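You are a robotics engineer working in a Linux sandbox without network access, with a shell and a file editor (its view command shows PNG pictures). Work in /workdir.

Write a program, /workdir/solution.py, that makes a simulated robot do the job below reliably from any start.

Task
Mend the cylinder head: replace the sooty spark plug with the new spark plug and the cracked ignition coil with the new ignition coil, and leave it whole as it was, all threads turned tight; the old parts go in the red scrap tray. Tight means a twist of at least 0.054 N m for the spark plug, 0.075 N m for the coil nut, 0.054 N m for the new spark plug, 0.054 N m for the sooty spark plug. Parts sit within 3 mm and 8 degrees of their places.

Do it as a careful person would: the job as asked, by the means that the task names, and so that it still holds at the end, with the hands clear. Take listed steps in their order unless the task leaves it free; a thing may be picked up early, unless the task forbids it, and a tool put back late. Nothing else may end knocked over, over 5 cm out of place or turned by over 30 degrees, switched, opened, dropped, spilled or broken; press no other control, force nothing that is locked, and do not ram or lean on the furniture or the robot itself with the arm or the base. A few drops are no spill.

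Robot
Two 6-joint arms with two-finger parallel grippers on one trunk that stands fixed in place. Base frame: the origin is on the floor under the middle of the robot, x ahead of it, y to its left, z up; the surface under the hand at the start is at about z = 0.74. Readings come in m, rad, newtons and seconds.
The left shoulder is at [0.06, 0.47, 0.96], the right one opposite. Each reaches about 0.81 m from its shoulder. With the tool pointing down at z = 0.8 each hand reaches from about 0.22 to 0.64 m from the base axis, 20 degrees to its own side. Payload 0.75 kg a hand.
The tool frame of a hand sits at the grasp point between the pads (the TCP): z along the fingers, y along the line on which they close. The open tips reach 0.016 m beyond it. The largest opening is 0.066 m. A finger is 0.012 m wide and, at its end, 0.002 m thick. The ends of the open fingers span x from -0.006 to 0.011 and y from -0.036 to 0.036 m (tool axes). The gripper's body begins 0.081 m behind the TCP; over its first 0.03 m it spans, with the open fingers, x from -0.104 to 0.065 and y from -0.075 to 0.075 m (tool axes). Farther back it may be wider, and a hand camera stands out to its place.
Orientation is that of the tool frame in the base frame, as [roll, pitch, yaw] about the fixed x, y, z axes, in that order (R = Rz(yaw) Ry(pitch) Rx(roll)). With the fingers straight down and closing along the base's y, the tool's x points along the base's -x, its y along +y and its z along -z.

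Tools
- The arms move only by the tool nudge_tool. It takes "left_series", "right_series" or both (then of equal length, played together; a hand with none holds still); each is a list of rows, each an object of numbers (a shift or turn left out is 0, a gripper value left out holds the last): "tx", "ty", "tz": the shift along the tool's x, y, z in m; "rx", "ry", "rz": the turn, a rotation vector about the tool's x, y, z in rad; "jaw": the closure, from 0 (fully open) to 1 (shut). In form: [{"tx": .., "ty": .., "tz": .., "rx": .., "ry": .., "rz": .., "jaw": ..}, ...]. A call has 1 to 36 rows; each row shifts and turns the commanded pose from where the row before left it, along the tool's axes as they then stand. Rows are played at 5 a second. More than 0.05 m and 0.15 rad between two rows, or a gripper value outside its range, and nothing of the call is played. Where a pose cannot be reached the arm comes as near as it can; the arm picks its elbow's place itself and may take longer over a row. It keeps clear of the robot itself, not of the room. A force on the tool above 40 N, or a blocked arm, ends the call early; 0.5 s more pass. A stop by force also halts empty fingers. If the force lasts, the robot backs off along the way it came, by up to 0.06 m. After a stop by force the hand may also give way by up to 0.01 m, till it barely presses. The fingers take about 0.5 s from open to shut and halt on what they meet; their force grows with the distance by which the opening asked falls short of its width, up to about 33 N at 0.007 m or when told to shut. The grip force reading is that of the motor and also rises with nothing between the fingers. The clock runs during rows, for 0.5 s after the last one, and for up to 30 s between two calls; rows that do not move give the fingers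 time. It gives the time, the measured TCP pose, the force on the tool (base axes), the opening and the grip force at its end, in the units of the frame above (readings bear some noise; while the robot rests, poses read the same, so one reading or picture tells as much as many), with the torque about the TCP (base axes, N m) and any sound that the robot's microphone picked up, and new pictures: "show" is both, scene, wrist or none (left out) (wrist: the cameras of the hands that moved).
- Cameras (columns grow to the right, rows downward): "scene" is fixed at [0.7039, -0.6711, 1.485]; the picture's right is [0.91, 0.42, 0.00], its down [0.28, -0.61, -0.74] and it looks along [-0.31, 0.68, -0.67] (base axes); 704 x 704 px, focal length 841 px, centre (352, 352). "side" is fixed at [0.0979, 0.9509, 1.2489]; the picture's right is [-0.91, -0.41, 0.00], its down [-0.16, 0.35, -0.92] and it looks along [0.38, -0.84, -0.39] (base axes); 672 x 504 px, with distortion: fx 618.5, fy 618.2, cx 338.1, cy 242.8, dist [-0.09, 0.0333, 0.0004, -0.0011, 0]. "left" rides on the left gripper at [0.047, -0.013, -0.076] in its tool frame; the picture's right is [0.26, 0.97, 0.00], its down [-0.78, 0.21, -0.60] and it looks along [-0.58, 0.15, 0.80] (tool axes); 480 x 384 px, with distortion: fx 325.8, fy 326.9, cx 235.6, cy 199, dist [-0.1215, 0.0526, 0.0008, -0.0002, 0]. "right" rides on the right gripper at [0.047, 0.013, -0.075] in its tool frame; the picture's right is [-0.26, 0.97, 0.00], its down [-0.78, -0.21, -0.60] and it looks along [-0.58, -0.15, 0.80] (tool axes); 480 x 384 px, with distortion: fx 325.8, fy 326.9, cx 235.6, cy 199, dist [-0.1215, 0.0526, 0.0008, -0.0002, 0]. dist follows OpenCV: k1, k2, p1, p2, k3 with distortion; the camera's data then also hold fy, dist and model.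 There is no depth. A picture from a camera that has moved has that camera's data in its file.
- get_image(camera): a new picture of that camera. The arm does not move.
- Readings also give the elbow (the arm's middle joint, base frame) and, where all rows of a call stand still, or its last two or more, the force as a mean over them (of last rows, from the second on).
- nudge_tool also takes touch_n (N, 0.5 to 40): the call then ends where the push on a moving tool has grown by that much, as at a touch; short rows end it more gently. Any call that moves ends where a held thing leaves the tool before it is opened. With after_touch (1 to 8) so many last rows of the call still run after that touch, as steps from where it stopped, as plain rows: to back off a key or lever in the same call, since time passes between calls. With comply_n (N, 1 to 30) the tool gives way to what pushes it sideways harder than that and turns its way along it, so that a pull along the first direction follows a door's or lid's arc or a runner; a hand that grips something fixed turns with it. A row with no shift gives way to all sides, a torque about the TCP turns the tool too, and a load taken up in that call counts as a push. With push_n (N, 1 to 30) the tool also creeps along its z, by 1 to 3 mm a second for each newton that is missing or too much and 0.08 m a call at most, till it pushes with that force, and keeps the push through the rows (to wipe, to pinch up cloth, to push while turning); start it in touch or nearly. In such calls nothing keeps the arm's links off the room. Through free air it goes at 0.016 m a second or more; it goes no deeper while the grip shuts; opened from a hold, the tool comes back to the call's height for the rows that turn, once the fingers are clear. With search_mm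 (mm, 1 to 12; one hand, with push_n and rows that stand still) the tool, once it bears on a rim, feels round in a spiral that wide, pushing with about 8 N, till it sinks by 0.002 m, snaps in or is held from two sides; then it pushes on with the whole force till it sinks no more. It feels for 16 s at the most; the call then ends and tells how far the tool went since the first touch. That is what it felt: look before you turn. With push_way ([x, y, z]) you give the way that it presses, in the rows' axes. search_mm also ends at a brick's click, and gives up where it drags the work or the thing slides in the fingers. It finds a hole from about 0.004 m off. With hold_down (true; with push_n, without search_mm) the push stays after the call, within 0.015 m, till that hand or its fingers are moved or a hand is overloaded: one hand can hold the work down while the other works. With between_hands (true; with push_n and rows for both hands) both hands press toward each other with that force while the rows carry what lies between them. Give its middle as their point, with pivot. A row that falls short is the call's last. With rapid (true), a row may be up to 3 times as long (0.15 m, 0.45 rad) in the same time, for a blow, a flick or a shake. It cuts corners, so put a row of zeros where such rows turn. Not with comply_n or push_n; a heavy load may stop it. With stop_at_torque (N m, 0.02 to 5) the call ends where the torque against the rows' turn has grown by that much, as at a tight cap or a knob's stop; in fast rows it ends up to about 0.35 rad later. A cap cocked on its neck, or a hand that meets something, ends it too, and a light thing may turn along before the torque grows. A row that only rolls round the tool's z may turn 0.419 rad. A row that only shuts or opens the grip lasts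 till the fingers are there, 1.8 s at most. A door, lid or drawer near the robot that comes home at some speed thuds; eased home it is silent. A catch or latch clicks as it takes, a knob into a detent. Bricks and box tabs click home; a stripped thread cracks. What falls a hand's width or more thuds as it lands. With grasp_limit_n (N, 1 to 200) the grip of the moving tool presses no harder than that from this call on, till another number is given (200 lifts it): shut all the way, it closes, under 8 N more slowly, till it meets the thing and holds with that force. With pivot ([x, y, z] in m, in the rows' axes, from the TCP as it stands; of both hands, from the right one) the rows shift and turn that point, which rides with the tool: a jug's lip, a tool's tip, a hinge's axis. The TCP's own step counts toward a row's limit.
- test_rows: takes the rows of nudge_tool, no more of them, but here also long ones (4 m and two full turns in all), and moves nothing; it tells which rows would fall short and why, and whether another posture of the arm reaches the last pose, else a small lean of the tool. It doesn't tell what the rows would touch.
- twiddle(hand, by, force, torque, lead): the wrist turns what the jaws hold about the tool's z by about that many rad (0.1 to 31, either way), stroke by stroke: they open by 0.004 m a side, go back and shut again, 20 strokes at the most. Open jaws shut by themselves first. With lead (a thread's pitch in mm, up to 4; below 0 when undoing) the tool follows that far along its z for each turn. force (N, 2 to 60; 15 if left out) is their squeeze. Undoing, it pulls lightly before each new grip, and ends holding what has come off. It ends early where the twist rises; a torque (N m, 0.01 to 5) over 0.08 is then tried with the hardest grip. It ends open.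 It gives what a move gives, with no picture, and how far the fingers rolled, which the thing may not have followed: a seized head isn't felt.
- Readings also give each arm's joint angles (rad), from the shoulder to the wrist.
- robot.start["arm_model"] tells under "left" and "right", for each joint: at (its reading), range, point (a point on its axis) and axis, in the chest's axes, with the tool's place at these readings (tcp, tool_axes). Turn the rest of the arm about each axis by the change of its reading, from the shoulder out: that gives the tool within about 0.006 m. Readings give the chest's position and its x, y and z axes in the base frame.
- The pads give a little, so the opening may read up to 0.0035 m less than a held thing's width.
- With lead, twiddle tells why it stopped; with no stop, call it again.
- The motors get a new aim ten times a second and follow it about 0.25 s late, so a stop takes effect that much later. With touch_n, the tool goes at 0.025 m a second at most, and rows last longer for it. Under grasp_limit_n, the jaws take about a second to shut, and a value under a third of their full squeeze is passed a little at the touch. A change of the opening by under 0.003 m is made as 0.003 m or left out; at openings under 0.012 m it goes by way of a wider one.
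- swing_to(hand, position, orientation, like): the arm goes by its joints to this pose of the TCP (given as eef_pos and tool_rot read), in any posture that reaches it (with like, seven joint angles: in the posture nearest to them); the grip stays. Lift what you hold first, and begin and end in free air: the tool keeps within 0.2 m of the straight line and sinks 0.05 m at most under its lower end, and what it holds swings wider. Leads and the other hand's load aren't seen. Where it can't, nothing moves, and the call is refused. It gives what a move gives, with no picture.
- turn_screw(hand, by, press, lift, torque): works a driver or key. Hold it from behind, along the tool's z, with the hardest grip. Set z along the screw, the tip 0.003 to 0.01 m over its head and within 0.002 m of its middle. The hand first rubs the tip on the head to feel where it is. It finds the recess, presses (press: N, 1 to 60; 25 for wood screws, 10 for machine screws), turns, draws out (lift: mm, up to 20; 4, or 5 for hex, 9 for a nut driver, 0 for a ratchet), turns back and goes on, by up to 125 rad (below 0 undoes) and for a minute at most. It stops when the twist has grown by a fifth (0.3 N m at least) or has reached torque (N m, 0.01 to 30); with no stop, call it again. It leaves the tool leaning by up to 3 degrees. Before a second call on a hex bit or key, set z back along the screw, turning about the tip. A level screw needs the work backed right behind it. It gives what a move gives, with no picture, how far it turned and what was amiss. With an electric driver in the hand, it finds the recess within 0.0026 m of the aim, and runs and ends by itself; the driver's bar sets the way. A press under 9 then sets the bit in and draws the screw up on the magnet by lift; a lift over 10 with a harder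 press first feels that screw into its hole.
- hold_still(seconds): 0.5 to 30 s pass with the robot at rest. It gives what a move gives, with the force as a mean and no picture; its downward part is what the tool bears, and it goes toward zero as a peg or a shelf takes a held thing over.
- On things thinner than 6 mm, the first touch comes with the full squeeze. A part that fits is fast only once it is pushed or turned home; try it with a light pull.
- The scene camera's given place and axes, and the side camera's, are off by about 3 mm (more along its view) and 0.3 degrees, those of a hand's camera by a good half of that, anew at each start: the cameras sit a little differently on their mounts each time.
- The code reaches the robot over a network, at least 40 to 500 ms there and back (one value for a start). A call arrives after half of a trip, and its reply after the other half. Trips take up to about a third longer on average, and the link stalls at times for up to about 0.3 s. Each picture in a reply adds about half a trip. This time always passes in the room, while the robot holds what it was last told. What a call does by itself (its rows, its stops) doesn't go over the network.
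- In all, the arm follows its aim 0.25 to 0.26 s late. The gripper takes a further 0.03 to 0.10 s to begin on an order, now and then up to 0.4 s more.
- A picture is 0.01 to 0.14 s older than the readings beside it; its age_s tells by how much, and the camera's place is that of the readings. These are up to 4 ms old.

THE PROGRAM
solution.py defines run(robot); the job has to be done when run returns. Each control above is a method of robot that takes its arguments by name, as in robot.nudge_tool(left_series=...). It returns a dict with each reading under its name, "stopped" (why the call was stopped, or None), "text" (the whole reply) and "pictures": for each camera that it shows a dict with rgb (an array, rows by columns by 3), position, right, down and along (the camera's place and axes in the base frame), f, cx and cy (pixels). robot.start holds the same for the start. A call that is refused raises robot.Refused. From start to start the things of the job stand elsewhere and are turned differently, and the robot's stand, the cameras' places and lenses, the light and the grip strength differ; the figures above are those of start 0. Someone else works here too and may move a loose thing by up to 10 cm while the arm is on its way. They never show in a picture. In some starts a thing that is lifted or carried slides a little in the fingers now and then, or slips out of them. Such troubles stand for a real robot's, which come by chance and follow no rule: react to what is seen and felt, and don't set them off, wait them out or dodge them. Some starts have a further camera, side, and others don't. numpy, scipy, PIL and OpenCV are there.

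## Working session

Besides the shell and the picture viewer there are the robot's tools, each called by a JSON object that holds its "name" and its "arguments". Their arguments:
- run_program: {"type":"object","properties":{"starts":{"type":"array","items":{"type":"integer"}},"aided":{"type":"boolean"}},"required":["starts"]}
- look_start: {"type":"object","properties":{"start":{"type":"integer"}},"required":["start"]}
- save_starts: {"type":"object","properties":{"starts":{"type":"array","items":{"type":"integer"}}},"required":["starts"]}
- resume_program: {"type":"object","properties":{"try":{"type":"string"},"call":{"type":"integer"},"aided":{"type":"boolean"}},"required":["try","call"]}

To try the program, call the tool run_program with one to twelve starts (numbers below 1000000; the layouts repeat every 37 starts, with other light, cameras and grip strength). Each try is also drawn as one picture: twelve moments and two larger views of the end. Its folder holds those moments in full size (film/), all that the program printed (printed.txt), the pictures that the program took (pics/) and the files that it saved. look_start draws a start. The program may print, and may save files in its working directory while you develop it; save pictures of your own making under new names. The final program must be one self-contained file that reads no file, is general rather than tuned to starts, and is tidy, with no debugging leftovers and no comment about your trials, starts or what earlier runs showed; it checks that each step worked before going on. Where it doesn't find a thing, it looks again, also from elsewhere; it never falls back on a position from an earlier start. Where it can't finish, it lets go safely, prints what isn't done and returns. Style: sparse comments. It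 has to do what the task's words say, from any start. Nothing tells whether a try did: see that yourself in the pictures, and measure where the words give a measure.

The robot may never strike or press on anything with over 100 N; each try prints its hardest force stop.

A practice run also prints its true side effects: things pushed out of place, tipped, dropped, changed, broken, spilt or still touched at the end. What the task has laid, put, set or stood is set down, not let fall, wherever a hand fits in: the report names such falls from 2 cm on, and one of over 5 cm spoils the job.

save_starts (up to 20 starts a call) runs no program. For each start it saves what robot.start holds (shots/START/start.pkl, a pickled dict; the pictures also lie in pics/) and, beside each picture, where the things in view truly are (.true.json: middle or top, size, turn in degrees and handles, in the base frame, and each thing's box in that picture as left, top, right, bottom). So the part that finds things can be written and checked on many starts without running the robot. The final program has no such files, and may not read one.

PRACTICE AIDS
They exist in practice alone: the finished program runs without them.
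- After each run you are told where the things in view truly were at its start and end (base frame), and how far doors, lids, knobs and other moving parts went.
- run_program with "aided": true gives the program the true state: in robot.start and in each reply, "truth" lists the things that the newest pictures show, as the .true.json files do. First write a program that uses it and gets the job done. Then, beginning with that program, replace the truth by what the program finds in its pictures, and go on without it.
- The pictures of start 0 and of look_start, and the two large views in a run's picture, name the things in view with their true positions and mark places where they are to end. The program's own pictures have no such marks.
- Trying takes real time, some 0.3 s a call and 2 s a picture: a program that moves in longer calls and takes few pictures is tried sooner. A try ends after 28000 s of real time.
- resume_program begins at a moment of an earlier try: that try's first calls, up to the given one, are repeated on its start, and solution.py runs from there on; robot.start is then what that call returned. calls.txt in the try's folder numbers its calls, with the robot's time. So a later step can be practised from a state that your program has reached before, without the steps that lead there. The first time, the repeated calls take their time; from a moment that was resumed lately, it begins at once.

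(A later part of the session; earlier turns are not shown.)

View /workdir/dev/m.png

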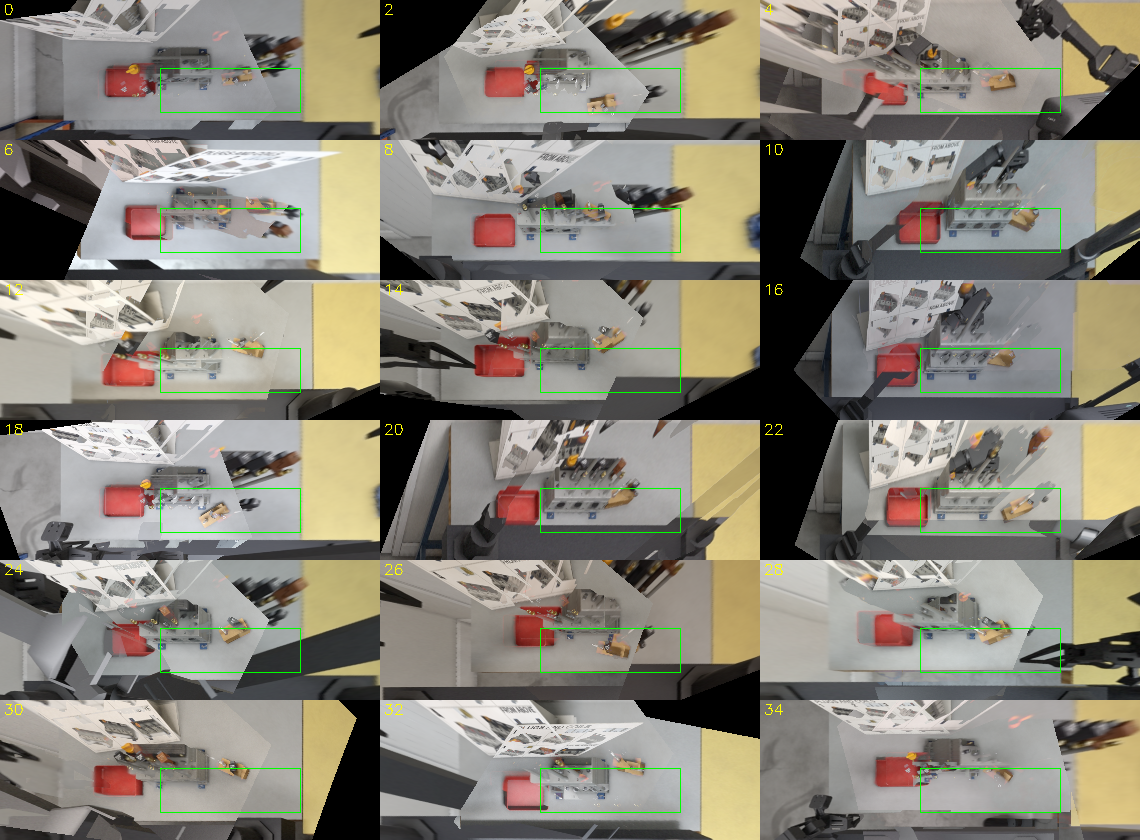

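```bash
cd /workdir; ls; ls src dev; wc -l src/*; cat dev/mk.sh; cat src/a_vision.py
```

```text
__pycache__
dev
pics
runs
shots
solution.py
src
start0
dev:
__pycache__
c2.pkl
cal.py
cal2.py
dr.sh
dry.py
dry_rec.py
errm.py
ex.py
fitb.py
fitf.py
fith.py
fitn.py
fitp.py
fric.py
fric2.py
fric3.py
fric4.py
geo.py
harness.py
he.pkl
hitems.pkl
hp.pkl
id.py
lay.py
lib.py
m.png
m.py
m2.png
mk.sh
model.py
mont.py
old.py
ortho.py
par.json
pl.py
pl2.py
pl3.py
pl4.py
rec.sh
rp.py
sfm.pkl
sfm.py
src012
src014
st.py
t1.py
t2.py
t3.py
t4.py
t5.py
t6.py
t7.py
util.py
v1.py
v2.py
v3.py
v4.py
x.py
x012.py
zoom.py

src:
a_vision.py
b_models.py
c_arm.py
d_survey.py
e_search.py
f_handling.py
g_job.py
  290 src/a_vision.py
  132 src/b_models.py
  428 src/c_arm.py
  189 src/d_survey.py
  157 src/e_search.py
  206 src/f_handling.py
  270 src/g_job.py
 1672 total
#!/bin/sh
cd /workdir; cat src/*.py ${1:+dev/harness.py} $1 > solution.py; python3 -m py_compile solution.py
import collections
import itertools

import cv2
import numpy as np
from scipy.linalg import block_diag
from scipy.spatial import ConvexHull
from scipy.spatial.transform import Rotation

MM = 1e-3
DEG = np.pi / 180
X, Y, Z = np.eye(3)
BENCH = (150, 152, 155)


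def frame(at=(0, 0, 0), turn=(0, 0, 0)):
    T = np.eye(4)
    T[:3, :3] = Rotation.from_rotvec(turn).as_matrix() if np.ndim(turn) == 1 else turn
    T[:3, 3] = at
    return T


def inv(T):
    return frame(-T[:3, :3].T @ T[:3, 3], T[:3, :3].T)


def apply(T, points):
    return np.asarray(points) @ T[:3, :3].T + T[:3, 3]


def rotvec(T):
    return Rotation.from_matrix(T[:3, :3]).as_rotvec()


def twist(T):
    return np.r_[T[:3, 3], rotvec(T)]


def length(v):
    return np.linalg.norm(v, axis=-1)


def unit(v):
    return v / (length(v)[..., None] + 1e-12)


class Shape:
    """A rigid thing made of convex solids, each given as (points in mm, colour, weight of its edges)."""

    def __init__(self, solids):
        self.points = np.vstack([s[0] for s in solids]) * MM
        self.colour = np.array([s[1] for s in solids], float)
        self.weight = np.array([s[2] for s in solids], float)
        self.planes, centres, radii, ends, faces, owner = [], [], [], [], [], []
        first = 0
        for index, solid in enumerate(solids):
            points = np.asarray(solid[0]) * MM
            hull = ConvexHull(points)
            eq = hull.equations
            self.planes.append(np.unique(eq.round(6), axis=0))
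            centres.append((points.min(0) + points.max(0)) / 2)
            radii.append(length(points - centres[-1]).max())
            for k in range(3):
                other = hull.neighbors[:, k]
                keep = (other > np.arange(len(eq))) & ((eq[:, :3] * eq[other, :3]).sum(1) < 0.99999)
                ends.append(np.delete(hull.simplices, k, 1)[keep] + first)
                faces.append(np.stack([eq[keep], eq[other[keep]]], 1))
                owner.append(np.full(keep.sum(), index))
            first += len(points)
        self.centres, self.radii = np.array(centres), np.array(radii)
        self.middle = (self.points.min(0) + self.points.max(0)) / 2
        self.ends, self.faces, self.owner = np.vstack(ends), np.vstack(faces), np.concatenate(owner)

    def cast(self, eye, rays):
        """Distance, solid and face normal where each ray first meets the shape."""
        depth = np.full(len(rays), np.inf)
        solid = np.full(len(rays), -1)
        normal = np.zeros((len(rays), 3))
        offset = self.centres - eye
        near = (offset ** 2).sum(1) - (rays @ offset.T) ** 2 < self.radii ** 2
        for index in np.flatnonzero(near.any(0)):
            rows = np.flatnonzero(near[:, index])
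            planes = self.planes[index]
            slope = rays[rows] @ planes[:, :3].T
            t = -(planes[:, :3] @ eye + planes[:, 3]) / np.where(np.abs(slope) < 1e-12, 1e-12, slope)
            entries = np.where(slope <= -1e-12, t, -np.inf)
            enter, leave = entries.max(1), np.where(slope > -1e-12, t, np.inf).min(1)
            hit = (enter < leave) & (enter > 0) & (enter < depth[rows])
            depth[rows[hit]], solid[rows[hit]] = enter[hit], index
            normal[rows[hit]] = planes[entries[hit].argmax(1), :3]
        return depth, solid, normal

    def distance(self, points):
        """About how far points lie from the shape, below zero inside it."""
        return np.min([(points @ planes[:, :3].T + planes[:, 3]).max(1) for planes in self.planes], axis=0)


class View:
    """A picture with its lens. Poses given to it are in the camera's frame."""

    def __init__(self, picture):
        self.rgb = picture["rgb"]
        self.smooth = cv2.GaussianBlur(self.rgb.astype(np.float32), (0, 0), 0.7)
        self.focal = np.array([picture["f"], picture.get("fy", picture["f"])], float)
        self.centre = np.array([picture["cx"], picture["cy"]], float)
        self.dist = np.array(picture.get("dist", np.zeros(5)), float)
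        self.size = np.array(self.rgb.shape[1::-1])
        axes = np.array([picture["right"], picture["down"], picture["along"]]).T
        self.pose = frame(picture["position"], Rotation.from_matrix(axes).as_matrix())
        self.up = self.pose[2, :3]
        self.gradient = None

    def distort(self, xy):
        k1, k2, p1, p2, k3 = self.dist
        x, y = xy[..., 0], xy[..., 1]
        r = x * x + y * y
        gain = 1 + r * (k1 + r * (k2 + r * k3))
        return np.stack([x * gain + 2 * p1 * x * y + p2 * (r + 2 * x * x),
                         y * gain + p1 * (r + 2 * y * y) + 2 * p2 * x * y], -1)

    def pixel(self, points):
        xy = np.clip(points[..., :2] / np.maximum(points[..., 2:], 1e-3), -3, 3)
        return self.distort(xy) * self.focal + self.centre

    def ray(self, pixels):
        goal = (np.asarray(pixels) - self.centre) / self.focal
        xy = goal
        for _ in range(6):
            xy = xy + goal - self.distort(xy)
        return unit(np.concatenate([xy, np.ones_like(xy[..., :1])], -1))

    def inside(self, pixels, margin=0):
        return ((pixels >= margin) & (pixels <= self.size - 1 - margin)).all(-1)

    def sample(self, pixels):
        grid = pixels.astype(np.float32)
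        return cv2.remap(self.smooth, grid[..., 0], grid[..., 1], cv2.INTER_LINEAR, borderMode=cv2.BORDER_REPLICATE)

    def render(self, things, pixels):
        """Distance, thing, solid and rough colour that the models give at these pixels."""
        rays = self.ray(pixels)
        depth = np.full(len(rays), np.inf)
        thing, solid = np.full((2, len(rays)), -1)
        colour = np.tile(np.array(BENCH, float), (len(rays), 1))
        for index, (shape, pose) in enumerate(things):
            d, s, normal = shape.cast(inv(pose)[:3, 3], rays @ pose[:3, :3])
            hit = d < depth
            depth[hit], thing[hit], solid[hit] = d[hit], index, s[hit]
            light = 0.65 + 0.35 * np.clip(normal[hit] @ pose[:3, :3].T @ self.up, -0.3, 1)
            colour[hit] = shape.colour[s[hit]] * light[:, None]
        return depth, thing, solid, colour


class Outline:
    """Points on the edges of a shape that should show in a view, with the change of colour across each."""

    def __init__(self, view, shape, pose, others=(), spacing=3.0):
        self.view, self.shape = view, shape
        eye = inv(pose)[:3, 3]
        front = shape.faces[..., :3] @ eye + shape.faces[..., 3] > 0
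        sharp = (shape.faces[:, 0, :3] * shape.faces[:, 1, :3]).sum(1) < 0.4
        edge = np.flatnonzero(((front[:, 0] != front[:, 1]) | (front.all(1) & sharp)) & (shape.weight[shape.owner] > 0))
        a, b = shape.points[shape.ends[edge]].transpose(1, 0, 2)
        span = np.r_[0, np.cumsum(length(unit(a - eye) - unit(b - eye)) * view.focal[0] + 1e-9)]
        marks = np.arange(spacing / 2, span[-1], spacing)
        k = np.searchsorted(span, marks) - 1
        self.edge, self.share = edge[k], (marks - span[k]) / (span[k + 1] - span[k])
        self.tangent = unit(b - a)[k]
        self.point = a[k] + self.share[:, None] * (b - a)[k]
        self.keep((apply(pose, self.point)[:, 2] > 0.02) & view.inside(self.project(pose)[0], 3))
        pixel, normal = self.project(pose)
        things = [(shape, pose), *others]
        sides = [view.render(things, pixel + side * normal) for side in (-1.5, 1.5)]
        owner = shape.owner[self.edge]
        distance = length(self.point - eye)
        own = [(s[1] == 0) & (s[2] == owner) for s in sides]
        clear = [o | (s[0] > distance - 0.004) for o, s in zip(own, sides)]
        self.change = (sides[1][3] - sides[0][3]) / (sides[1][3] + sides[0][3] + 40).mean(1)[:, None]
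        seen = (own[0] | own[1]) & clear[0] & clear[1] & (length(self.change) > 0.1)
        for side in (-5, 5):
            seen &= view.render(others, pixel + side * normal)[0] > distance - 0.01
        self.change = self.change[seen]
        self.keep(seen)
        self.weight = shape.weight[shape.owner[self.edge]]

    def keep(self, mask):
        self.edge, self.share, self.point, self.tangent = (
            v[mask] for v in (self.edge, self.share, self.point, self.tangent))

    def project(self, pose):
        pixel = self.view.pixel(apply(pose, self.point))
        along = unit(self.view.pixel(apply(pose, self.point + 1e-4 * self.tangent)) - pixel)
        return pixel, along[:, ::-1] * [1, -1]

    def response(self, pixel, normal, offsets):
        """How well the picture shows the expected edge at each offset along the normal, from -1 to 1."""
        at = pixel[:, None] + offsets[None, :, None] * normal[:, None]
        along = 0.8 * normal[:, None, ::-1] * [1, -1]
        low, high = (self.view.sample(at + s * normal[:, None] + along) + self.view.sample(at + s * normal[:, None] - along)
                     for s in (-0.75, 0.75))
        step = ((high - low) * unit(self.change)[:, None]).sum(2)
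        level = (high + low).mean((1, 2)) + 80
        return step / level[:, None] / np.sqrt(length(self.change))[:, None]

    def match(self, pose, reach):
        """Offsets to the nearest clear edge, how clear it is, and the offsets' derivatives by a twist of the pose."""
        pixel, normal = self.project(pose)
        offsets = np.arange(-reach - 0.5, reach + 0.75, 0.5)
        r = self.response(pixel, normal, offsets)
        peak = (r[:, 1:-1] >= r[:, :-2]) & (r[:, 1:-1] > r[:, 2:])
        liking = np.where(peak, np.tanh(r[:, 1:-1] / 0.2) / (1 + (offsets[1:-1] / (0.7 * reach)) ** 2), 0)
        rows, k = np.arange(len(r)), liking.argmax(1) + 1
        before, top, after = r[rows, k - 1], r[rows, k], r[rows, k + 1]
        offset = offsets[k] + 0.25 * np.clip((before - after) / np.minimum(before - 2 * top + after, -1e-9), -1, 1)
        strength = np.clip((top - 0.02) / 0.08, 0, 1) * (liking.max(1) > 0)
        moves = np.concatenate([np.broadcast_to(np.eye(3), (len(r), 3, 3)), np.cross(np.eye(3), self.point[:, None])], 1)
        shifted = self.view.pixel(apply(pose, self.point[:, None] + 1e-6 * moves))
        slope = ((shifted - pixel[:, None]) * normal[:, None]).sum(2) / 1e-6
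        return offset, strength, slope

    def best_shift(self, pose, reach):
        """The pose, swung about the camera to where the outline meets the picture's edges best, and its score."""
        view = self.view
        if view.gradient is None:
            soft = cv2.GaussianBlur(view.smooth, (0, 0), 1.0)
            both = np.stack([cv2.Sobel(soft, cv2.CV_32F, *d) for d in ((1, 0), (0, 1))], -1)
            view.gradient = both.reshape(*soft.shape[:2], 6) / (0.6 * soft.mean(2) + 24)[..., None]
        gradient = np.pad(view.gradient, ((reach, reach), (reach, reach), (0, 0)))
        pixel, normal = self.project(pose)
        wanted = (unit(self.change)[:, :, None] * normal[:, None]).reshape(-1, 6).astype(np.float32)
        span = 2 * reach + 1
        score = sum(weight * np.tanh(gradient[y:y + span:2, x:x + span:2] @ want)
                    for (x, y), want, weight in zip(pixel.round().astype(int), wanted, self.weight))
        shift = np.array(np.unravel_index(score.argmax(), score.shape)[::-1]) * 2 - reach
        a, b = view.ray(np.array([pixel.mean(0), pixel.mean(0) + shift]))
        return frame(turn=np.cross(a, b)) @ pose, score.max() / self.weight.sum()


class Fit:
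    """The pose of a shape in a view, from a prior pose and the covariance of a twist about it.
    Its quality is the share of the edges that were found; with bold, they count by their contrast."""

    def __init__(self, view, shape, prior, cov, others=(), search=0, reach=5, start=None, bold=False):
        pose = prior if start is None else start
        self.pose, self.cov, self.quality, self.count = pose, cov, 0.0, 0
        info = np.linalg.inv(cov)
        outline = Outline(view, shape, pose, others)
        if search and len(outline.point) >= 12:
            pose = outline.best_shift(pose, search)[0]
        for turn, width in enumerate(np.geomspace(reach, 1.5, 9).round(1).clip(1.5).tolist() + [1.5] * 3):
            if turn in (3, 7) or (search and turn == 0):
                outline = Outline(view, shape, pose, others)
            if len(outline.point) < 12:
                return
            offset, strength, slope = outline.match(pose, round(2 * width) / 2)
            weight = strength * outline.weight / (1 + (offset / (0.35 * width)) ** 2) / (0.5 * width) ** 2
            hessian = slope.T @ (slope * weight[:, None]) + info
            step = np.linalg.solve(hessian, slope.T @ (weight * offset) - info @ twist(inv(prior) @ pose))
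            pose = pose @ frame(step[:3], step[3:])
        self.pose, self.cov, self.count, self.outline = pose, np.linalg.inv(hessian), len(offset), outline
        hits = (strength > 0.3) & (np.abs(offset) < 0.9)
        self.quality = np.average(hits, weights=outline.weight * (length(outline.change) if bold else 1))


def spread(shift, turn):
    """Covariance of a twist from its deviations in mm and degrees."""
    return np.diag(np.r_[np.broadcast_to(shift, 3) * MM, np.broadcast_to(turn, 3) * DEG] ** 2)


def hinged(pose, pivot, cov):
    """Covariance of a pose's twist from that of a pivot which carries it."""
    T = inv(pose) @ pivot
    lever = np.block([[T[:3, :3], np.cross(T[:3, 3], T[:3, :3].T).T], [np.zeros((3, 3)), T[:3, :3]]])
    return lever @ cov @ lever.T


def hues(view):
    """Hue in degrees, saturation and brightness against the bench, with the colour cast taken out."""
    rgb = view.smooth.reshape(-1, 3)
    grey = rgb[(np.ptp(rgb, axis=1) < 0.3 * rgb.max(1)) & (rgb.mean(1) > np.percentile(rgb.mean(1), 50))]
    white = np.median(grey, axis=0) if len(grey) else np.full(3, 128.0)
    hsv = cv2.cvtColor(view.smooth / white.astype(np.float32), cv2.COLOR_RGB2HSV)
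    return (hsv[..., 0] + 180) % 360 - 180, hsv[..., 1], hsv[..., 2]


def blobs(mask, least):
    """Pixel lists of a mask's patches, the largest first."""
    count, labels, stats, _ = cv2.connectedComponentsWithStats(mask.astype(np.uint8))
    order = 1 + np.argsort(-stats[1:, cv2.CC_STAT_AREA])
    return [np.argwhere(labels == k)[:, ::-1].astype(float) for k in order if stats[k, cv2.CC_STAT_AREA] >= least]
```

```bash
cd /workdir; cat src/b_models.py src/c_arm.py
```

```text
def ring(x, y, z, radius, sides=20, phase=0):
    angle = phase * DEG + np.arange(sides) * 2 * np.pi / sides
    return np.c_[x + radius * np.cos(angle), y + radius * np.sin(angle), np.full(sides, z)]


def lathe(x, y, profile, sides=20, phase=0):
    return np.vstack([ring(x, y, z, radius, sides, phase) for z, radius in profile])


def rod(x, y, z0, z1, radius, sides=20, phase=0):
    return lathe(x, y, [(z0, radius), (z1, radius)], sides, phase)


def box(x0, x1, y0, y1, z0, z1):
    return np.array(list(itertools.product((x0, x1), (y0, y1), (z0, z1))), float)


def slab(x0, x1, y0, y1, z0, z1, radius, fillet=0):
    """A box with round upright corners and a fillet round its top."""
    levels = [(z0, 0), (z1 - fillet, 0)]
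    if fillet:
        levels += [(z1 - 0.5 * fillet, 0.134 * fillet), (z1 - 0.134 * fillet, 0.5 * fillet), (z1, 0.98 * fillet)]
    corners = [(x1 - radius, y1 - radius), (x0 + radius, y1 - radius), (x0 + radius, y0 + radius), (x1 - radius, y0 + radius)]
    return np.vstack([ring(x, y, z, radius - inset, 12, 90 * k)[:4] for z, inset in levels for k, (x, y) in enumerate(corners)])


def placed(solids, pose):
    return [(apply(pose, points * MM) / MM, colour, weight) for points, colour, weight in solids]


# The work frame has its origin on the bench under the faulty plug, x towards the valve cover and y along the head.
ALLOY, BRASS, BLACK, BROWN = (175, 175, 172), (190, 165, 80), (45, 45, 48), (160, 90, 55)
EAR_ANGLE = np.arctan2(-22, -31)
EAR = np.array([38, 0, -23]) * MM
PLUG_SEAT = frame((0, 0, 58 * MM))
COIL_SEAT = frame((0, 0, 164 * MM), EAR_ANGLE * Z)
NUT_SEAT = COIL_SEAT @ frame(EAR)
STUD_TOP = 148 * MM
PLUG_IN_BLOCK = frame((0, 36.3 * MM, 5 * MM))
COIL_IN_BLOCK = frame((0, -28 * MM, 72 * MM), EAR_ANGLE * Z)
BLOCK_HALF, TRAY_HALF = np.array([30, 65]) * MM, np.array([75, 100]) * MM
TRAY_FLOOR, TRAY_RIM = 4 * MM, 30 * MM
LEVELS = np.array([0, 3.5, 28, 68.2, 72.7, 113.5]) * MM
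FINGERTIP = 15.6 * MM


def coil_solids(new=True):
    """Origin in the middle of the top, the ear along x."""
    colour = BLACK if new else BROWN
    return [(slab(-17.7, 17.7, -15.1, 15.1, -27.3, 0, 3, 3), colour, 1),
            (np.vstack([rod(38, 0, -27, -23, 10), box(16, 17, -10, 10, -27, -23)]), colour, 1),
            (rod(38, 0, -27.2, -22.8, 7.1), (170, 170, 175), 1),
            (slab(-31.2, -16, -9.6, 9.6, -18, -7.6, 1.5), (85, 88, 97), 1),
            (lathe(0, 0, [(-66.3, 11.2), (-27, 10)]), (35, 35, 38) if new else (75, 58, 46), 1)]


def nut_solids(sides=6):
    """Origin in the middle of the flange's underside. More sides stand for a nut whose turn is not known."""
    return [(lathe(0, 0, [(0, 8.5), (1.4, 8.5), (2.8, 6.4)]), BRASS, 1),
            (rod(0, 0, 2, 10.4, 7.1 if sides == 6 else 6.7, sides), BRASS, 1 if sides == 6 else 0.3),
            (rod(0, 0, 5, 10.5, 4.7), (95, 80, 35), 1)]


def plug_solids(new=True):
    """Origin at the tip."""
    tip, steel, china = ((130,) * 3, (140,) * 3, (225, 225, 220)) if new else ((30, 28, 26), (115, 70, 35), (195, 175, 140))
    pieces = [(0, 3, 2, tip, 0), (2.5, 12, 5.6, tip, 0.4), (12, 22.5, 7.2, steel, 0.4), (22, 30.5, 7.6, steel, 0.2), (30, 32.3, 6.2, steel, 0.4),
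              (63, 69, 2.9, china if new else steel, 0), (69, 70.8, 3, (60, 60, 60), 0), (70, 71.6, 2.15, steel, 2)]
    insulator = (lathe(0, 0, [(32, 5.3), (49, 5.3), (63.3, 4.75)], 16), china, 1)
    return [insulator] + [(rod(0, 0, z0, z1, radius, 16), colour, weight) for z0, z1, radius, colour, weight in pieces]


def head_solids():
    """The head with the two sound cylinders fitted and the faulty one bare."""
    solids = [(slab(-48.6, 95, -52.7, 216.7, 46, 68.2, 7.8), ALLOY, 0.5),
              (slab(-46, 92, -50, 214, 5, 60, 4), ALLOY, 0),
              (box(-51.2, 96.8, -59.5, 223.5, 0, 9.2), ALLOY, 0.3),
              (slab(28.7, 91, -52.1, 216.1, 68, 72.7, 2.2), BLACK, 1),
              (slab(39, 85.4, -43.4, 207.4, 72, 113.5, 7.8, 7.8), BLACK, 0.7),
              (rod(63.6, 180.9, 113, 120.2, 20.1), (235, 150, 20), 0.3),
              (rod(0, 0, 66, 70, 6.2), (25, 25, 25), 0)]
    for y in (-23.2, 187.2):
        solids += [(box(x, x + 30, y - 17.9, y + 17.9, 0, 3.5), (55, 85, 140), 1) for x in (-80.1, 94)]
        solids += [(rod(-67.8, y, 3, 8.3, 5.3), (190, 190, 200), 0.2)]
    for y in (-41, 41, 123, 205):
        solids += [(rod(4.5, y, 68, 74.1, 7.6, 6, 28), (105, 107, 120), 0.4), (rod(33.8, y, 72, 77.6, 4.2, 6), (130, 115, 55), 0.7)]
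    for y in (0, 82, 164):
        shift = frame((0, y * MM, 0))
        px, py, _ = apply(shift, NUT_SEAT[:3, 3]) / MM
        solids += [(lathe(px, py, [(68.2, 12), (74.3, 7.7)]), (160, 160, 157), 1),
                   (lathe(px, py, [(68, 7.7), (137, 8)]), ALLOY, 1),
                   (rod(px, py, 137, STUD_TOP / MM, 3, 12), (170, 172, 180), 0),
                   (slab(-13.8, 13.8, -19.2, 19.2, 0, 1, 10.4)[:, ::-1] + (-48.8, y, 33.2), (35, 35, 35), 0.7)]
        if y:
            solids += placed(coil_solids(), shift @ COIL_SEAT) + placed(nut_solids(20), shift @ NUT_SEAT)
            solids += [(rod(0, y, 68, 100, 7.4), (150, 150, 155), 0)]
    return solids


def block_solids():
    return [(slab(-30.2, 30.2, -65.4, 65.4, 0, 28, 4.3, 0.8), (200, 155, 95), 1),
            (rod(0, 36.3, 20, 28.1, 9), (70, 45, 20), 0.5), (rod(0, -28, 20, 28.1, 12.6), (70, 45, 20), 0.3)]


def tray_solids():
    boxes = [(-72, 72, -97, 97, 0, 4), (-75, 75, -100, -95, 0, 30), (-75, 75, 95, 100, 0, 30), (-75, -70, -100, 100, 0, 30), (70, 75, -100, 100, 0, 30)]
    return [(box(*sides), (200, 75, 75), 1) for sides in boxes]


def stand_solids():
    """What the robot stands on, in the base frame."""
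    return [(box(-300, 175, -800, 800, 600, 835), BLACK, 0)]


def finger_solids(gap):
    """Both fingers in the tool frame."""
    tip = np.array([(8.9, -0.1, 15.6), (-1.4, -0.1, 15.6), (8.4, 2.2, 15.6), (-1.4, 2.2, 15.6)])
    root = np.array([(24.6, 5.5, -40), (-21.4, 5.5, -40), (19.5, 26.4, -40), (-21.4, 26.4, -40)])
    parts = [(np.vstack([tip, root]), 1), (np.vstack([root, 1.25 * root - 0.25 * tip]), 0),
             (rod(16.6, -53.2, 7.3, 25.1, 12.4)[:, [0, 2, 1]], 0.3), (box(-25, 22, 7.3, 25.1, -85, -54), 0)]
    return [((points + (0, gap / MM / 2, 0)) * (1, side, 1), (25, 25, 25), weight) for side in (-1, 1) for points, weight in parts]


def hand_points(gap):
    """Points on the fingers, the camera, the gripper's body and the wrist, in the tool frame."""
    blades = [solid[0] for solid in finger_solids(gap)[::4]]
    fingers = [points[:4] + share * (points[4:] - points[:4]) for points in blades for share in np.linspace(0, 1.3, 19)]
    body = list(itertools.product(np.linspace(-104, 65, 12), np.linspace(-75, 75, 11), [-81]))
    wrist = lathe(0, 0, [(z, 55) for z in range(-110, -260, -30)], 10)
    return np.vstack([*fingers, ring(47, 0, -68, 28, 10), body, box(-104, 65, -75, 75, -111, -96), wrist]) * MM


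class Trouble(Exception):
    """A step that could not be done."""


def downward(at, yaw=0.0, lean=(0, 0, 0)):
    """Tool pose with the fingers down and the hand camera towards the robot at yaw 0, then leant by a rotation vector."""
    return frame(at, (frame(turn=lean) @ frame(turn=yaw * Z))[:3, :3] @ np.diag([-1.0, 1, -1]))


def between(a, b, share):
    step = frame(turn=share * rotvec(inv(a) @ b))
    return frame(a[:3, 3] + share * (b[:3, 3] - a[:3, 3]), (a @ step)[:3, :3])


def raised(pose, height):
    return frame(height * Z) @ pose


def backed(pose, distance):
    return pose @ frame(-distance * Z)


def tilt(pose):
    return np.arccos(np.clip(pose[2, 2], -1, 1))


def lowest(pose, points):
    return apply(pose, points)[:, 2].min()


def outside(points, low, high):
    """Distance of points from a box, below zero inside it."""
    beyond = np.maximum(np.array(low) - points, points - np.array(high))
    return length(beyond.clip(0)) + beyond.max(-1).clip(max=0)


def heading(pose):
    return np.arctan2(pose[1, 0], pose[0, 0])


class Arm:
    """One arm. Its poses are true ones in the work frame, from the readings and what its camera has shown."""

    STRAY = spread(0.4, 0.12)
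    OPEN = 0.066
    USUAL = np.array([0.9, 0.2, 1.35, 0, 1.6, 0])
    STIFFNESS = np.array([60, 165, 125, 20, 55, 10])
    SCATTER = np.array([1, 3, 3, 1.5, 2, 1.5]) * 1e-3

    def __init__(self, robot, side):
        self.robot, self.side = robot, side
        start = robot.start
        model = start["arm_model"][side]
        self.joints = [k for k, (low, high) in enumerate(model["range"]) if high > low]
        chest = frame(start["chest position"], np.transpose(start["chest axes"]))
        self.zero, self.limits = (np.array(model[key])[self.joints] for key in ("at", "range"))
        self.pivots = apply(chest, model["point"])[self.joints]
        self.axes = unit(np.array(model["axis"])[self.joints] @ chest[:3, :3].T)
        self.home = chest @ frame(model["tcp"], Rotation.from_matrix(np.transpose(model["tool_axes"])).as_matrix())
        self.held = self.other = None
        self.read(start)
        # Friction leaves each joint in a band about its command: the band's middle, and its width against the usual one.
        self.aim, self.band = self.q, np.tile([0.0, 1.0], (6, 1))
        self.band_cov = np.array([np.diag([2 * scatter, 0.3]) ** 2 for scatter in self.SCATTER])
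        self.base = np.eye(4)
        self.nominal_mount = inv(self.reading) @ View(start["pictures"][side]).pose
        # Errors of the joints' zeros, the base in the work frame, the camera's mount and the pose of the moment.
        self.errors = np.zeros(24)
        self.cov = block_diag(np.diag(np.array([25, 8, 8, 50, 25, 45]) ** 2 * 1e-6),
                              spread((20, 20, 5), (0.3, 0.3, 4)), spread(2, 0.25), self.STRAY)

    def forward(self, q):
        pose, axes, pivots = np.eye(4), [], []
        for turn, axis, pivot in zip(Rotation.from_rotvec(self.axes * (q - self.zero)[:, None]).as_matrix(), self.axes, self.pivots):
            axes.append(pose[:3, :3] @ axis)
            pivots.append(apply(pose, pivot))
            pose = pose @ frame(pivot - turn @ pivot, turn)
        pose = pose @ self.home
        return pose, np.vstack([np.cross(axes, pose[:3, 3] - pivots).T, np.transpose(axes)])

    def inverse(self, goal, q):
        scale = np.array([1, 1, 1, 0.2, 0.2, 0.2])
        for _ in range(60):
            pose, jacobian = self.forward(q)
            miss = scale * np.r_[goal[:3, 3] - pose[:3, 3], rotvec(goal @ inv(pose))]
            if length(miss) < 2e-6:
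                return q
            jacobian = jacobian * scale[:, None]
            step = np.linalg.solve(jacobian.T @ jacobian + 1e-5 * np.eye(6), jacobian.T @ miss)
            q = np.clip(q + step * min(1, 0.3 / np.abs(step).max()), *self.limits.T)
        return None

    def read(self, reply):
        self.reply = reply
        self.reading = frame(reply[self.side + "_eef_pos"], Rotation.from_euler("xyz", reply[self.side + "_tool_rot"]).as_matrix())
        q = np.array(reply[self.side + "_joint angles"])[self.joints]
        exact = self.inverse(self.reading, q)
        self.q = q if exact is None else exact
        self.gap = reply[self.side + "_finger_gap"]
        self.force = np.array(reply.get(self.side + "_mean force", reply[self.side + "_wrist_force"]))

    def pose_at(self, q, errors):
        return frame(errors[6:9], errors[9:12]) @ self.base @ self.forward(q + errors[:6])[0] @ frame(errors[18:21], errors[21:])

    def mount_at(self, errors):
        return frame(errors[12:15], errors[15:18]) @ self.nominal_mount

    @property
    def pose(self):
        return self.pose_at(self.q, self.errors)

    @property
    def camera(self):
        return self.pose @ self.mount_at(self.errors)

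    def solve(self, goal, q=None):
        """Joint readings that put the tool at a pose, or None where it is out of easy reach."""
        e = self.errors
        q = self.inverse(inv(frame(e[6:9], e[9:12]) @ self.base) @ goal @ inv(frame(e[18:21], e[21:])), (self.q if q is None else q) + e[:6])
        if q is None:
            return None
        q = q - e[:6]
        room = np.array([0.05, 0.05, 0.2, 0.05, 0.05, 0.05])
        return q if ((q > self.limits[:, 0] + room) & (q < self.limits[:, 1] - room)).all() else None

    def posture(self, goal):
        """The arm's usual joint angles for a pose, or None where there are none or the wrist would be nearly straight."""
        q = self.solve(goal, self.USUAL)
        return q if q is not None and q[4] > 0.25 and abs(q[3]) < 1.7 and abs(q[5]) < 2.85 else None

    def reaches(self, *goals):
        """Whether the arm can take these poses, and come to the last of them from the height at which it travels."""
        return all(self.posture(goal) is not None for goal in (*goals, raised(goals[-1], max(0.25 - goals[-1][2, 3], 0))))

    def learn(self, pose_of, view, shape, others=(), least=0.45, **options):
        """Fit a shape whose pose in the camera's frame depends on the errors, and refine them by it."""
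        prior = pose_of(self.errors)
        slope = np.array([twist(inv(prior) @ pose_of(self.errors + 1e-6 * e)) for e in np.eye(24)]).T / 1e-6
        cov = slope @ self.cov @ slope.T + spread(0.05, 0.02)
        fit = Fit(view, shape, prior, cov, others, **options)
        if fit.quality >= least:
            gain = self.cov @ slope.T @ np.linalg.inv(cov)
            for _ in range(3):
                self.errors = self.errors + gain @ twist(inv(pose_of(self.errors)) @ fit.pose)
            self.cov = self.cov - gain @ (cov - fit.cov) @ gain.T
        return fit

    def send(self, rows, aim, **options):
        """Play rows that take the joints' commands to these angles. False if stopped early."""
        before = self.pose
        try:
            reply = self.robot.nudge_tool(**{self.side + "_series": rows}, **options)
        except self.robot.Refused as refusal:
            raise Trouble("a move was refused: %s" % refusal)
        self.read(reply)
        self.other.read(reply)
        free = not reply["stopped"] and "out of reach" not in reply["text"]
        self.aim = aim if free else self.q
        moved = twist(inv(before) @ self.pose)
        way = length(moved[:3]) + 0.1 * length(moved[3:5]) + 0.02 * abs(moved[5])
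        self.band_cov[:, 0, 0] += self.SCATTER ** 2 * (min(0.05 + way / 0.1, 2) + 2 * (not free))
        fade = np.r_[np.ones(18), np.full(6, 0.97 * np.exp(-way / 0.06))]
        self.errors = self.errors * fade
        self.cov = self.cov * np.outer(fade, fade)
        self.cov[18:, 18:] += (1 - fade[-1] ** 2) * self.STRAY
        for arm in (self, self.other):
            if arm.held and arm.gap < 0.002:
                raise Trouble("the %s slipped out of the fingers" % arm.give_up("lost").name)
        return free

    def play(self, q):
        """By how much friction usually keeps each joint behind its command. It grows with the load."""
        lever = np.abs(self.forward(q)[1][2]).clip(0.1)
        return np.array([1.5, 32 * lever[1], 28 * lever[2], 2.5, 4.3, 3]) * 1e-3

    def lead(self, q, way):
        return self.band[:, 0] + way * self.band[:, 1] * self.play(q)

    def opening(self, gap):
        return {"jaw": float(np.clip(1 - gap / self.OPEN, 0, 1))}

    @staticmethod
    def roll(angle, pace=0.415):
        marks = np.r_[np.arange(0, abs(angle), pace), abs(angle)]
        return [{"rz": float(step)} for step in np.sign(angle) * np.diff(marks)]

    def spin(self, rows, **options):
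        """Rows that only roll the hand and work the jaws. False if stopped early."""
        return self.send(rows, self.aim + sum(row.get("rz", 0) for row in rows) * np.eye(6)[5], **options)

    def jaw(self, gap, **options):
        self.spin([self.opening(gap)], **options)

    def path(self, goals, pace, swing=False):
        """Joint angles for each row through these poses, on straight lines or by the joints, slowing at both ends."""
        path, pose = [self.q], self.pose
        for goal in goals:
            change = twist(inv(pose) @ goal)
            first, last = path[-1], self.posture(goal) if swing else path[-1]
            if last is None:
                return None
            count = max(length(change[:3]) / pace, length(change[3:5]) / 0.09, abs(change[5]) / 0.1, np.abs(last - first).max() / 0.08)
            for share in np.linspace(0, 1, int(count) + 2)[1:]:
                share -= 0.04 * np.sin(2 * np.pi * share)
                path.append(first + share * (last - first) if swing else self.solve(between(pose, goal, share), path[-1]))
                if path[-1] is None or np.abs(path[-1] - path[-2]).max() > 0.4:
                    return None
            pose = goal
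        return path

    def command(self, aims, gap=None, **options):
        poses = [self.forward(q)[0] for q in [self.aim, *aims]]
        steps = [twist(inv(a) @ b) for a, b in zip(poses, poses[1:])]
        rows = [{key: float(v) for key, v in zip(("tx", "ty", "tz", "rx", "ry", "rz"), step) if abs(v) > 1e-9} for step in steps]
        if gap is not None:
            rows[0].update(self.opening(gap))
        rapid = any(length(step[:3]) > 0.049 or length(step[3:]) > 0.149 for step in steps)
        return self.send(rows, aims[-1], rapid=bool(rapid), **options)

    def follow(self, path, feel=False, **options):
        """Go through these joint angles, leading each joint by its play. In free air it ends with the commands centred."""
        way, aims = np.zeros(6), []
        for a, b in zip(path, path[1:]):
            way = np.clip(way + (b - a) / 0.001, -1, 1)
            aims.append(b + self.lead(b, way))
        if feel:
            return self.command(aims + [aims[-1]] * 3, **options)
        if not self.command(aims + [aims[-1]] * 2 + [path[-1] + self.lead(path[-1], 0)], **options):
            return False
        for k in np.flatnonzero(np.abs(way) == 1) if length(self.force) < 7 else ():
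            slope = np.array([1, way[k] * self.play(self.q)[k]])
            variance = slope @ self.band_cov[k] @ slope + self.SCATTER[k] ** 2
            gain = self.band_cov[k] @ slope / variance
            self.band[k] += gain * np.clip(path[-1][k] - self.q[k], -3 * variance ** 0.5, 3 * variance ** 0.5)
            self.band_cov[k] -= np.outer(gain, gain) * variance
        return True

    def move(self, *goals, pace=0.03, swing=False, show="none", **options):
        """Go through these poses. False if stopped early."""
        path = self.path(goals, pace, swing)
        if path is None:
            raise Trouble("a pose is out of reach")
        while len(path) > 34:
            if not self.follow(path[:25], **options):
                return False
            path = [self.q] + path[25:]
        return self.follow(path, show=show, **options)

    def miss(self, goal):
        return np.r_[goal[:3, 3] - self.pose[:3, 3], rotvec(goal @ inv(self.pose))]

    def trim(self, goal, across=0.7, along=1.3, ahead=0.0):
        """Bring a point ahead of the TCP within so many mm of its goal, sparing the joints with much play."""
        limits = np.array([across * MM, across * MM, along * MM, 1.4 * DEG, 1.4 * DEG, DEG])
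        wanted = goal @ frame(ahead * Z)

        def miss(q):
            pose = self.pose_at(q, self.errors) @ frame(ahead * Z)
            return np.r_[wanted[:3, 3] - pose[:3, 3], rotvec(wanted @ inv(pose))] / limits

        for _ in range(6):
            now = miss(self.q)
            if np.abs(now).max() < 1:
                return
            slope = np.array([now - miss(self.q + 1e-5 * e) for e in np.eye(6)]).T / 1e-5
            for spared in ([1, 2], [1], [2], []):
                joints = np.delete(np.eye(6), spared, 0)
                step = np.linalg.lstsq(slope @ joints.T, now, rcond=None)[0] @ joints
                if np.abs(now - slope @ step).max() < 0.85:
                    break
            if not self.follow([self.q, self.q + step]) or length(self.force) > 9:
                return

    def lower(self, goal, early=0.0, late=0.012):
        """Feel down for a rest in short steps. Returns how far above the pose the tool bears on it, or None."""
        for height in np.arange(early - 0.004, -late - 0.001, -0.003):
            free = self.move(raised(goal, height), pace=0.004, feel=True)
            above = -self.miss(goal)[2]
            if not free or self.force[2] > 8 or (self.force[2] > 5 and above > height + 0.0015):
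                return above
        return None

    def press(self, force):
        """Push straight down with about this force, on what the tool touches."""
        torque = -force * self.forward(self.q)[1][2]
        aim = self.q + self.lead(self.q, np.clip(torque / 0.5, -1, 1)) + torque / self.STIFFNESS
        return self.command([(self.aim + aim) / 2] + [aim] * 4)

    def ease(self):
        self.command([self.q + self.lead(self.q, 0)])

    def torque(self):
        """The torque with which the hand turns its load clockwise."""
        return self.reply[self.side + "_ft_torque"][2]

    def view(self):
        if self.side not in self.reply.get("pictures", {}):
            self.reply = dict(self.reply, pictures=self.robot.get_image(camera=self.side)["pictures"])
        view = View(self.reply["pictures"][self.side])
        view.up = self.camera[2, :3]
        return view

    def fingers(self):
        return Shape(finger_solids(self.gap)), inv(self.mount_at(self.errors))

    def in_hand(self):
        things = [self.fingers()]
        if self.held:
            things.append((self.held.shape, things[0][1] @ self.held.pose))
        return things

    def on_plane(self, view, pixels, height):
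        camera = self.camera
        rays = view.ray(pixels) @ camera[:3, :3].T
        return camera[:3, 3] + rays * ((height - camera[2, 3]) / np.minimum(rays[..., 2], -0.05))[..., None]

    def in_view(self, things):
        return [(shape, inv(self.camera) @ pose) for shape, pose in things]

    def see(self, shape, pose, cov, others=(), **options):
        """Fit a thing near a pose in the work frame."""
        camera = self.camera
        fit = Fit(self.view(), shape, inv(camera) @ pose, cov, self.in_hand() + self.in_view(others), **options)
        fit.pose = camera @ fit.pose
        return fit

    def see_held(self, others=()):
        """Fit the held part, which may have slid down or swung between the pads."""
        part, (fingers, hand) = self.held, self.fingers()
        pads = frame(0.012 * Z)
        cov = hinged(part.pose, pads, spread((0.6, 0.3, 2.5), (0.3, 1, 0.5)))
        view, down, others = self.view(), -self.pose[2, :3], [(fingers, hand)] + self.in_view(others)
        slips = [frame(slide * MM * down) for slide in (0, -3, 3, 6, 9, 12, 15)]
        slips += [pads @ frame(turn=swing * DEG * Y) @ inv(pads) for swing in (5, -5, 10, -10, 17, -17)]
        before, score = part.pose, 0.45
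        for handicap, slip in zip([0] + [0.06] * len(slips), slips):
            fit = Fit(view, part.shape, hand @ slip @ before, cov, others, reach=6)
            if fit.quality - handicap > score:
                part.pose, score = inv(hand) @ fit.pose, fit.quality - handicap
            if score > 0.66:
                break

    def footprint(self, mask, dark, half, height, known=None):
        """The likeliest pose of an oblong of one colour on the bench and the share of it that shows; a known pose is favoured."""
        cell, view, camera = 0.003, self.view(), self.camera
        xs, ys = (camera[k, 3] + np.arange(-150, 151) * cell for k in (0, 1))
        cells = np.stack([*np.meshgrid(xs, ys), np.full((301, 301), height)], -1)
        points = apply(inv(camera), cells)
        pixels = np.where(points[..., 2:] > 0.7 * length(points)[..., None], view.pixel(points), -9).astype(np.float32)
        votes = cv2.remap(np.where(mask, 1, np.where(dark, 0, -1)).astype(np.float32), pixels[..., 0], pixels[..., 1], cv2.INTER_LINEAR)

        def stamp(places):
            beyond = outside(places, -half, half)
            return (np.where(beyond < 0, 1, np.where(beyond < 5 * cell, -1, 0)) * cell ** 2 / (4 * half.prod())).astype(np.float32)

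        reach = int(length(half) / cell) + 6
        grid = np.stack(np.meshgrid(*[np.arange(-reach, reach + 1) * cell] * 2), -1)
        best, share = known, -1 if known is None else 1.25 * (votes * stamp(apply(inv(known), cells)[..., :2])).sum()
        for yaw in np.arange(-90, 90, 5) * DEG:
            score = cv2.filter2D(votes, -1, stamp(grid @ frame(turn=yaw * Z)[:2, :2]), borderType=cv2.BORDER_CONSTANT)
            row, column = np.unravel_index(score.argmax(), score.shape)
            if score.max() > share:
                best, share = frame((xs[column], ys[row], 0), yaw * Z), score.max()
        return best, share

    def go(self, *goals, **options):
        if not self.move(*goals, **options):
            raise Trouble("the arm was stopped on its way: %s" % self.reply["stopped"])

    def travel(self, goal, **options):
        """Go to a pose over everything on the bench."""
        pose, body = self.pose, hand_points(self.gap)
        if self.held:
            body = np.vstack([body, apply(self.held.pose, self.held.shape.points)])
        steps = [between(pose, goal, share) for share in np.linspace(0, 1, 20)]
        swept = np.vstack([apply(step, body) - step[2, 3] * Z for step in steps])
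        over_head = outside(swept[:, :2], (-0.05, -0.05), (0.095, 0.22)) < 0.05
        height = (np.where(over_head, 0.178, 0.09) - swept[:, 2]).max()
        goals = [raised(p, height - p[2, 3]) for p in (pose, goal) if p[2, 3] < height - 0.003] + [goal]
        path = self.path(goals, 0.03)
        if path is None or path[-1][4] < 0:
            start, end = (raised(p, max(0.19 - swept[:, 2].min() - p[2, 3], 0)) for p in (pose, goal))
            self.go(start)
            self.go(end, swing=True)
            goals = [goal]
        self.go(*goals, **options)

    def grips(self, width):
        return -0.0035 < self.gap - width < 0.004

    def hold(self, part):
        self.held, part.pose, part.place = part, inv(self.pose) @ part.pose, "hand"

    def take(self, part, width):
        """Shut the fingers on a part; True where something of its width is between them."""
        self.jaw(0)
        if self.grips(width):
            self.hold(part)
        return self.held is part

    def give_up(self, place):
        part, self.held = self.held, None
        part.pose, part.place = self.pose @ part.pose, place
        return part

    def release(self, place):
        self.give_up(place)
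        self.ease()
        self.jaw(self.gap + 0.016)

    def back_off(self):
        """Draw the hand back from whatever it may touch."""
        if not self.held:
            self.jaw(max(self.gap + 0.008, 0.016))
        for goal in (raised(self.pose, 0.04), backed(self.pose, 0.04))[::1 if self.held else -1]:
            if self.path([goal], 0.01):
                return self.go(goal, pace=0.01)

    def calibrate(self):
        """Find how the camera sits on the hand from the fingers' outline at several openings."""
        good = 0
        for gap in (self.OPEN, 0.024, 0.045, self.OPEN):
            self.jaw(gap, show="wrist")
            fit = self.learn(lambda e: inv(self.mount_at(e)), self.view(), self.fingers()[0], least=0.7, reach=5 if good else 20)
            good += fit.quality >= 0.7
        return good >= 2
```

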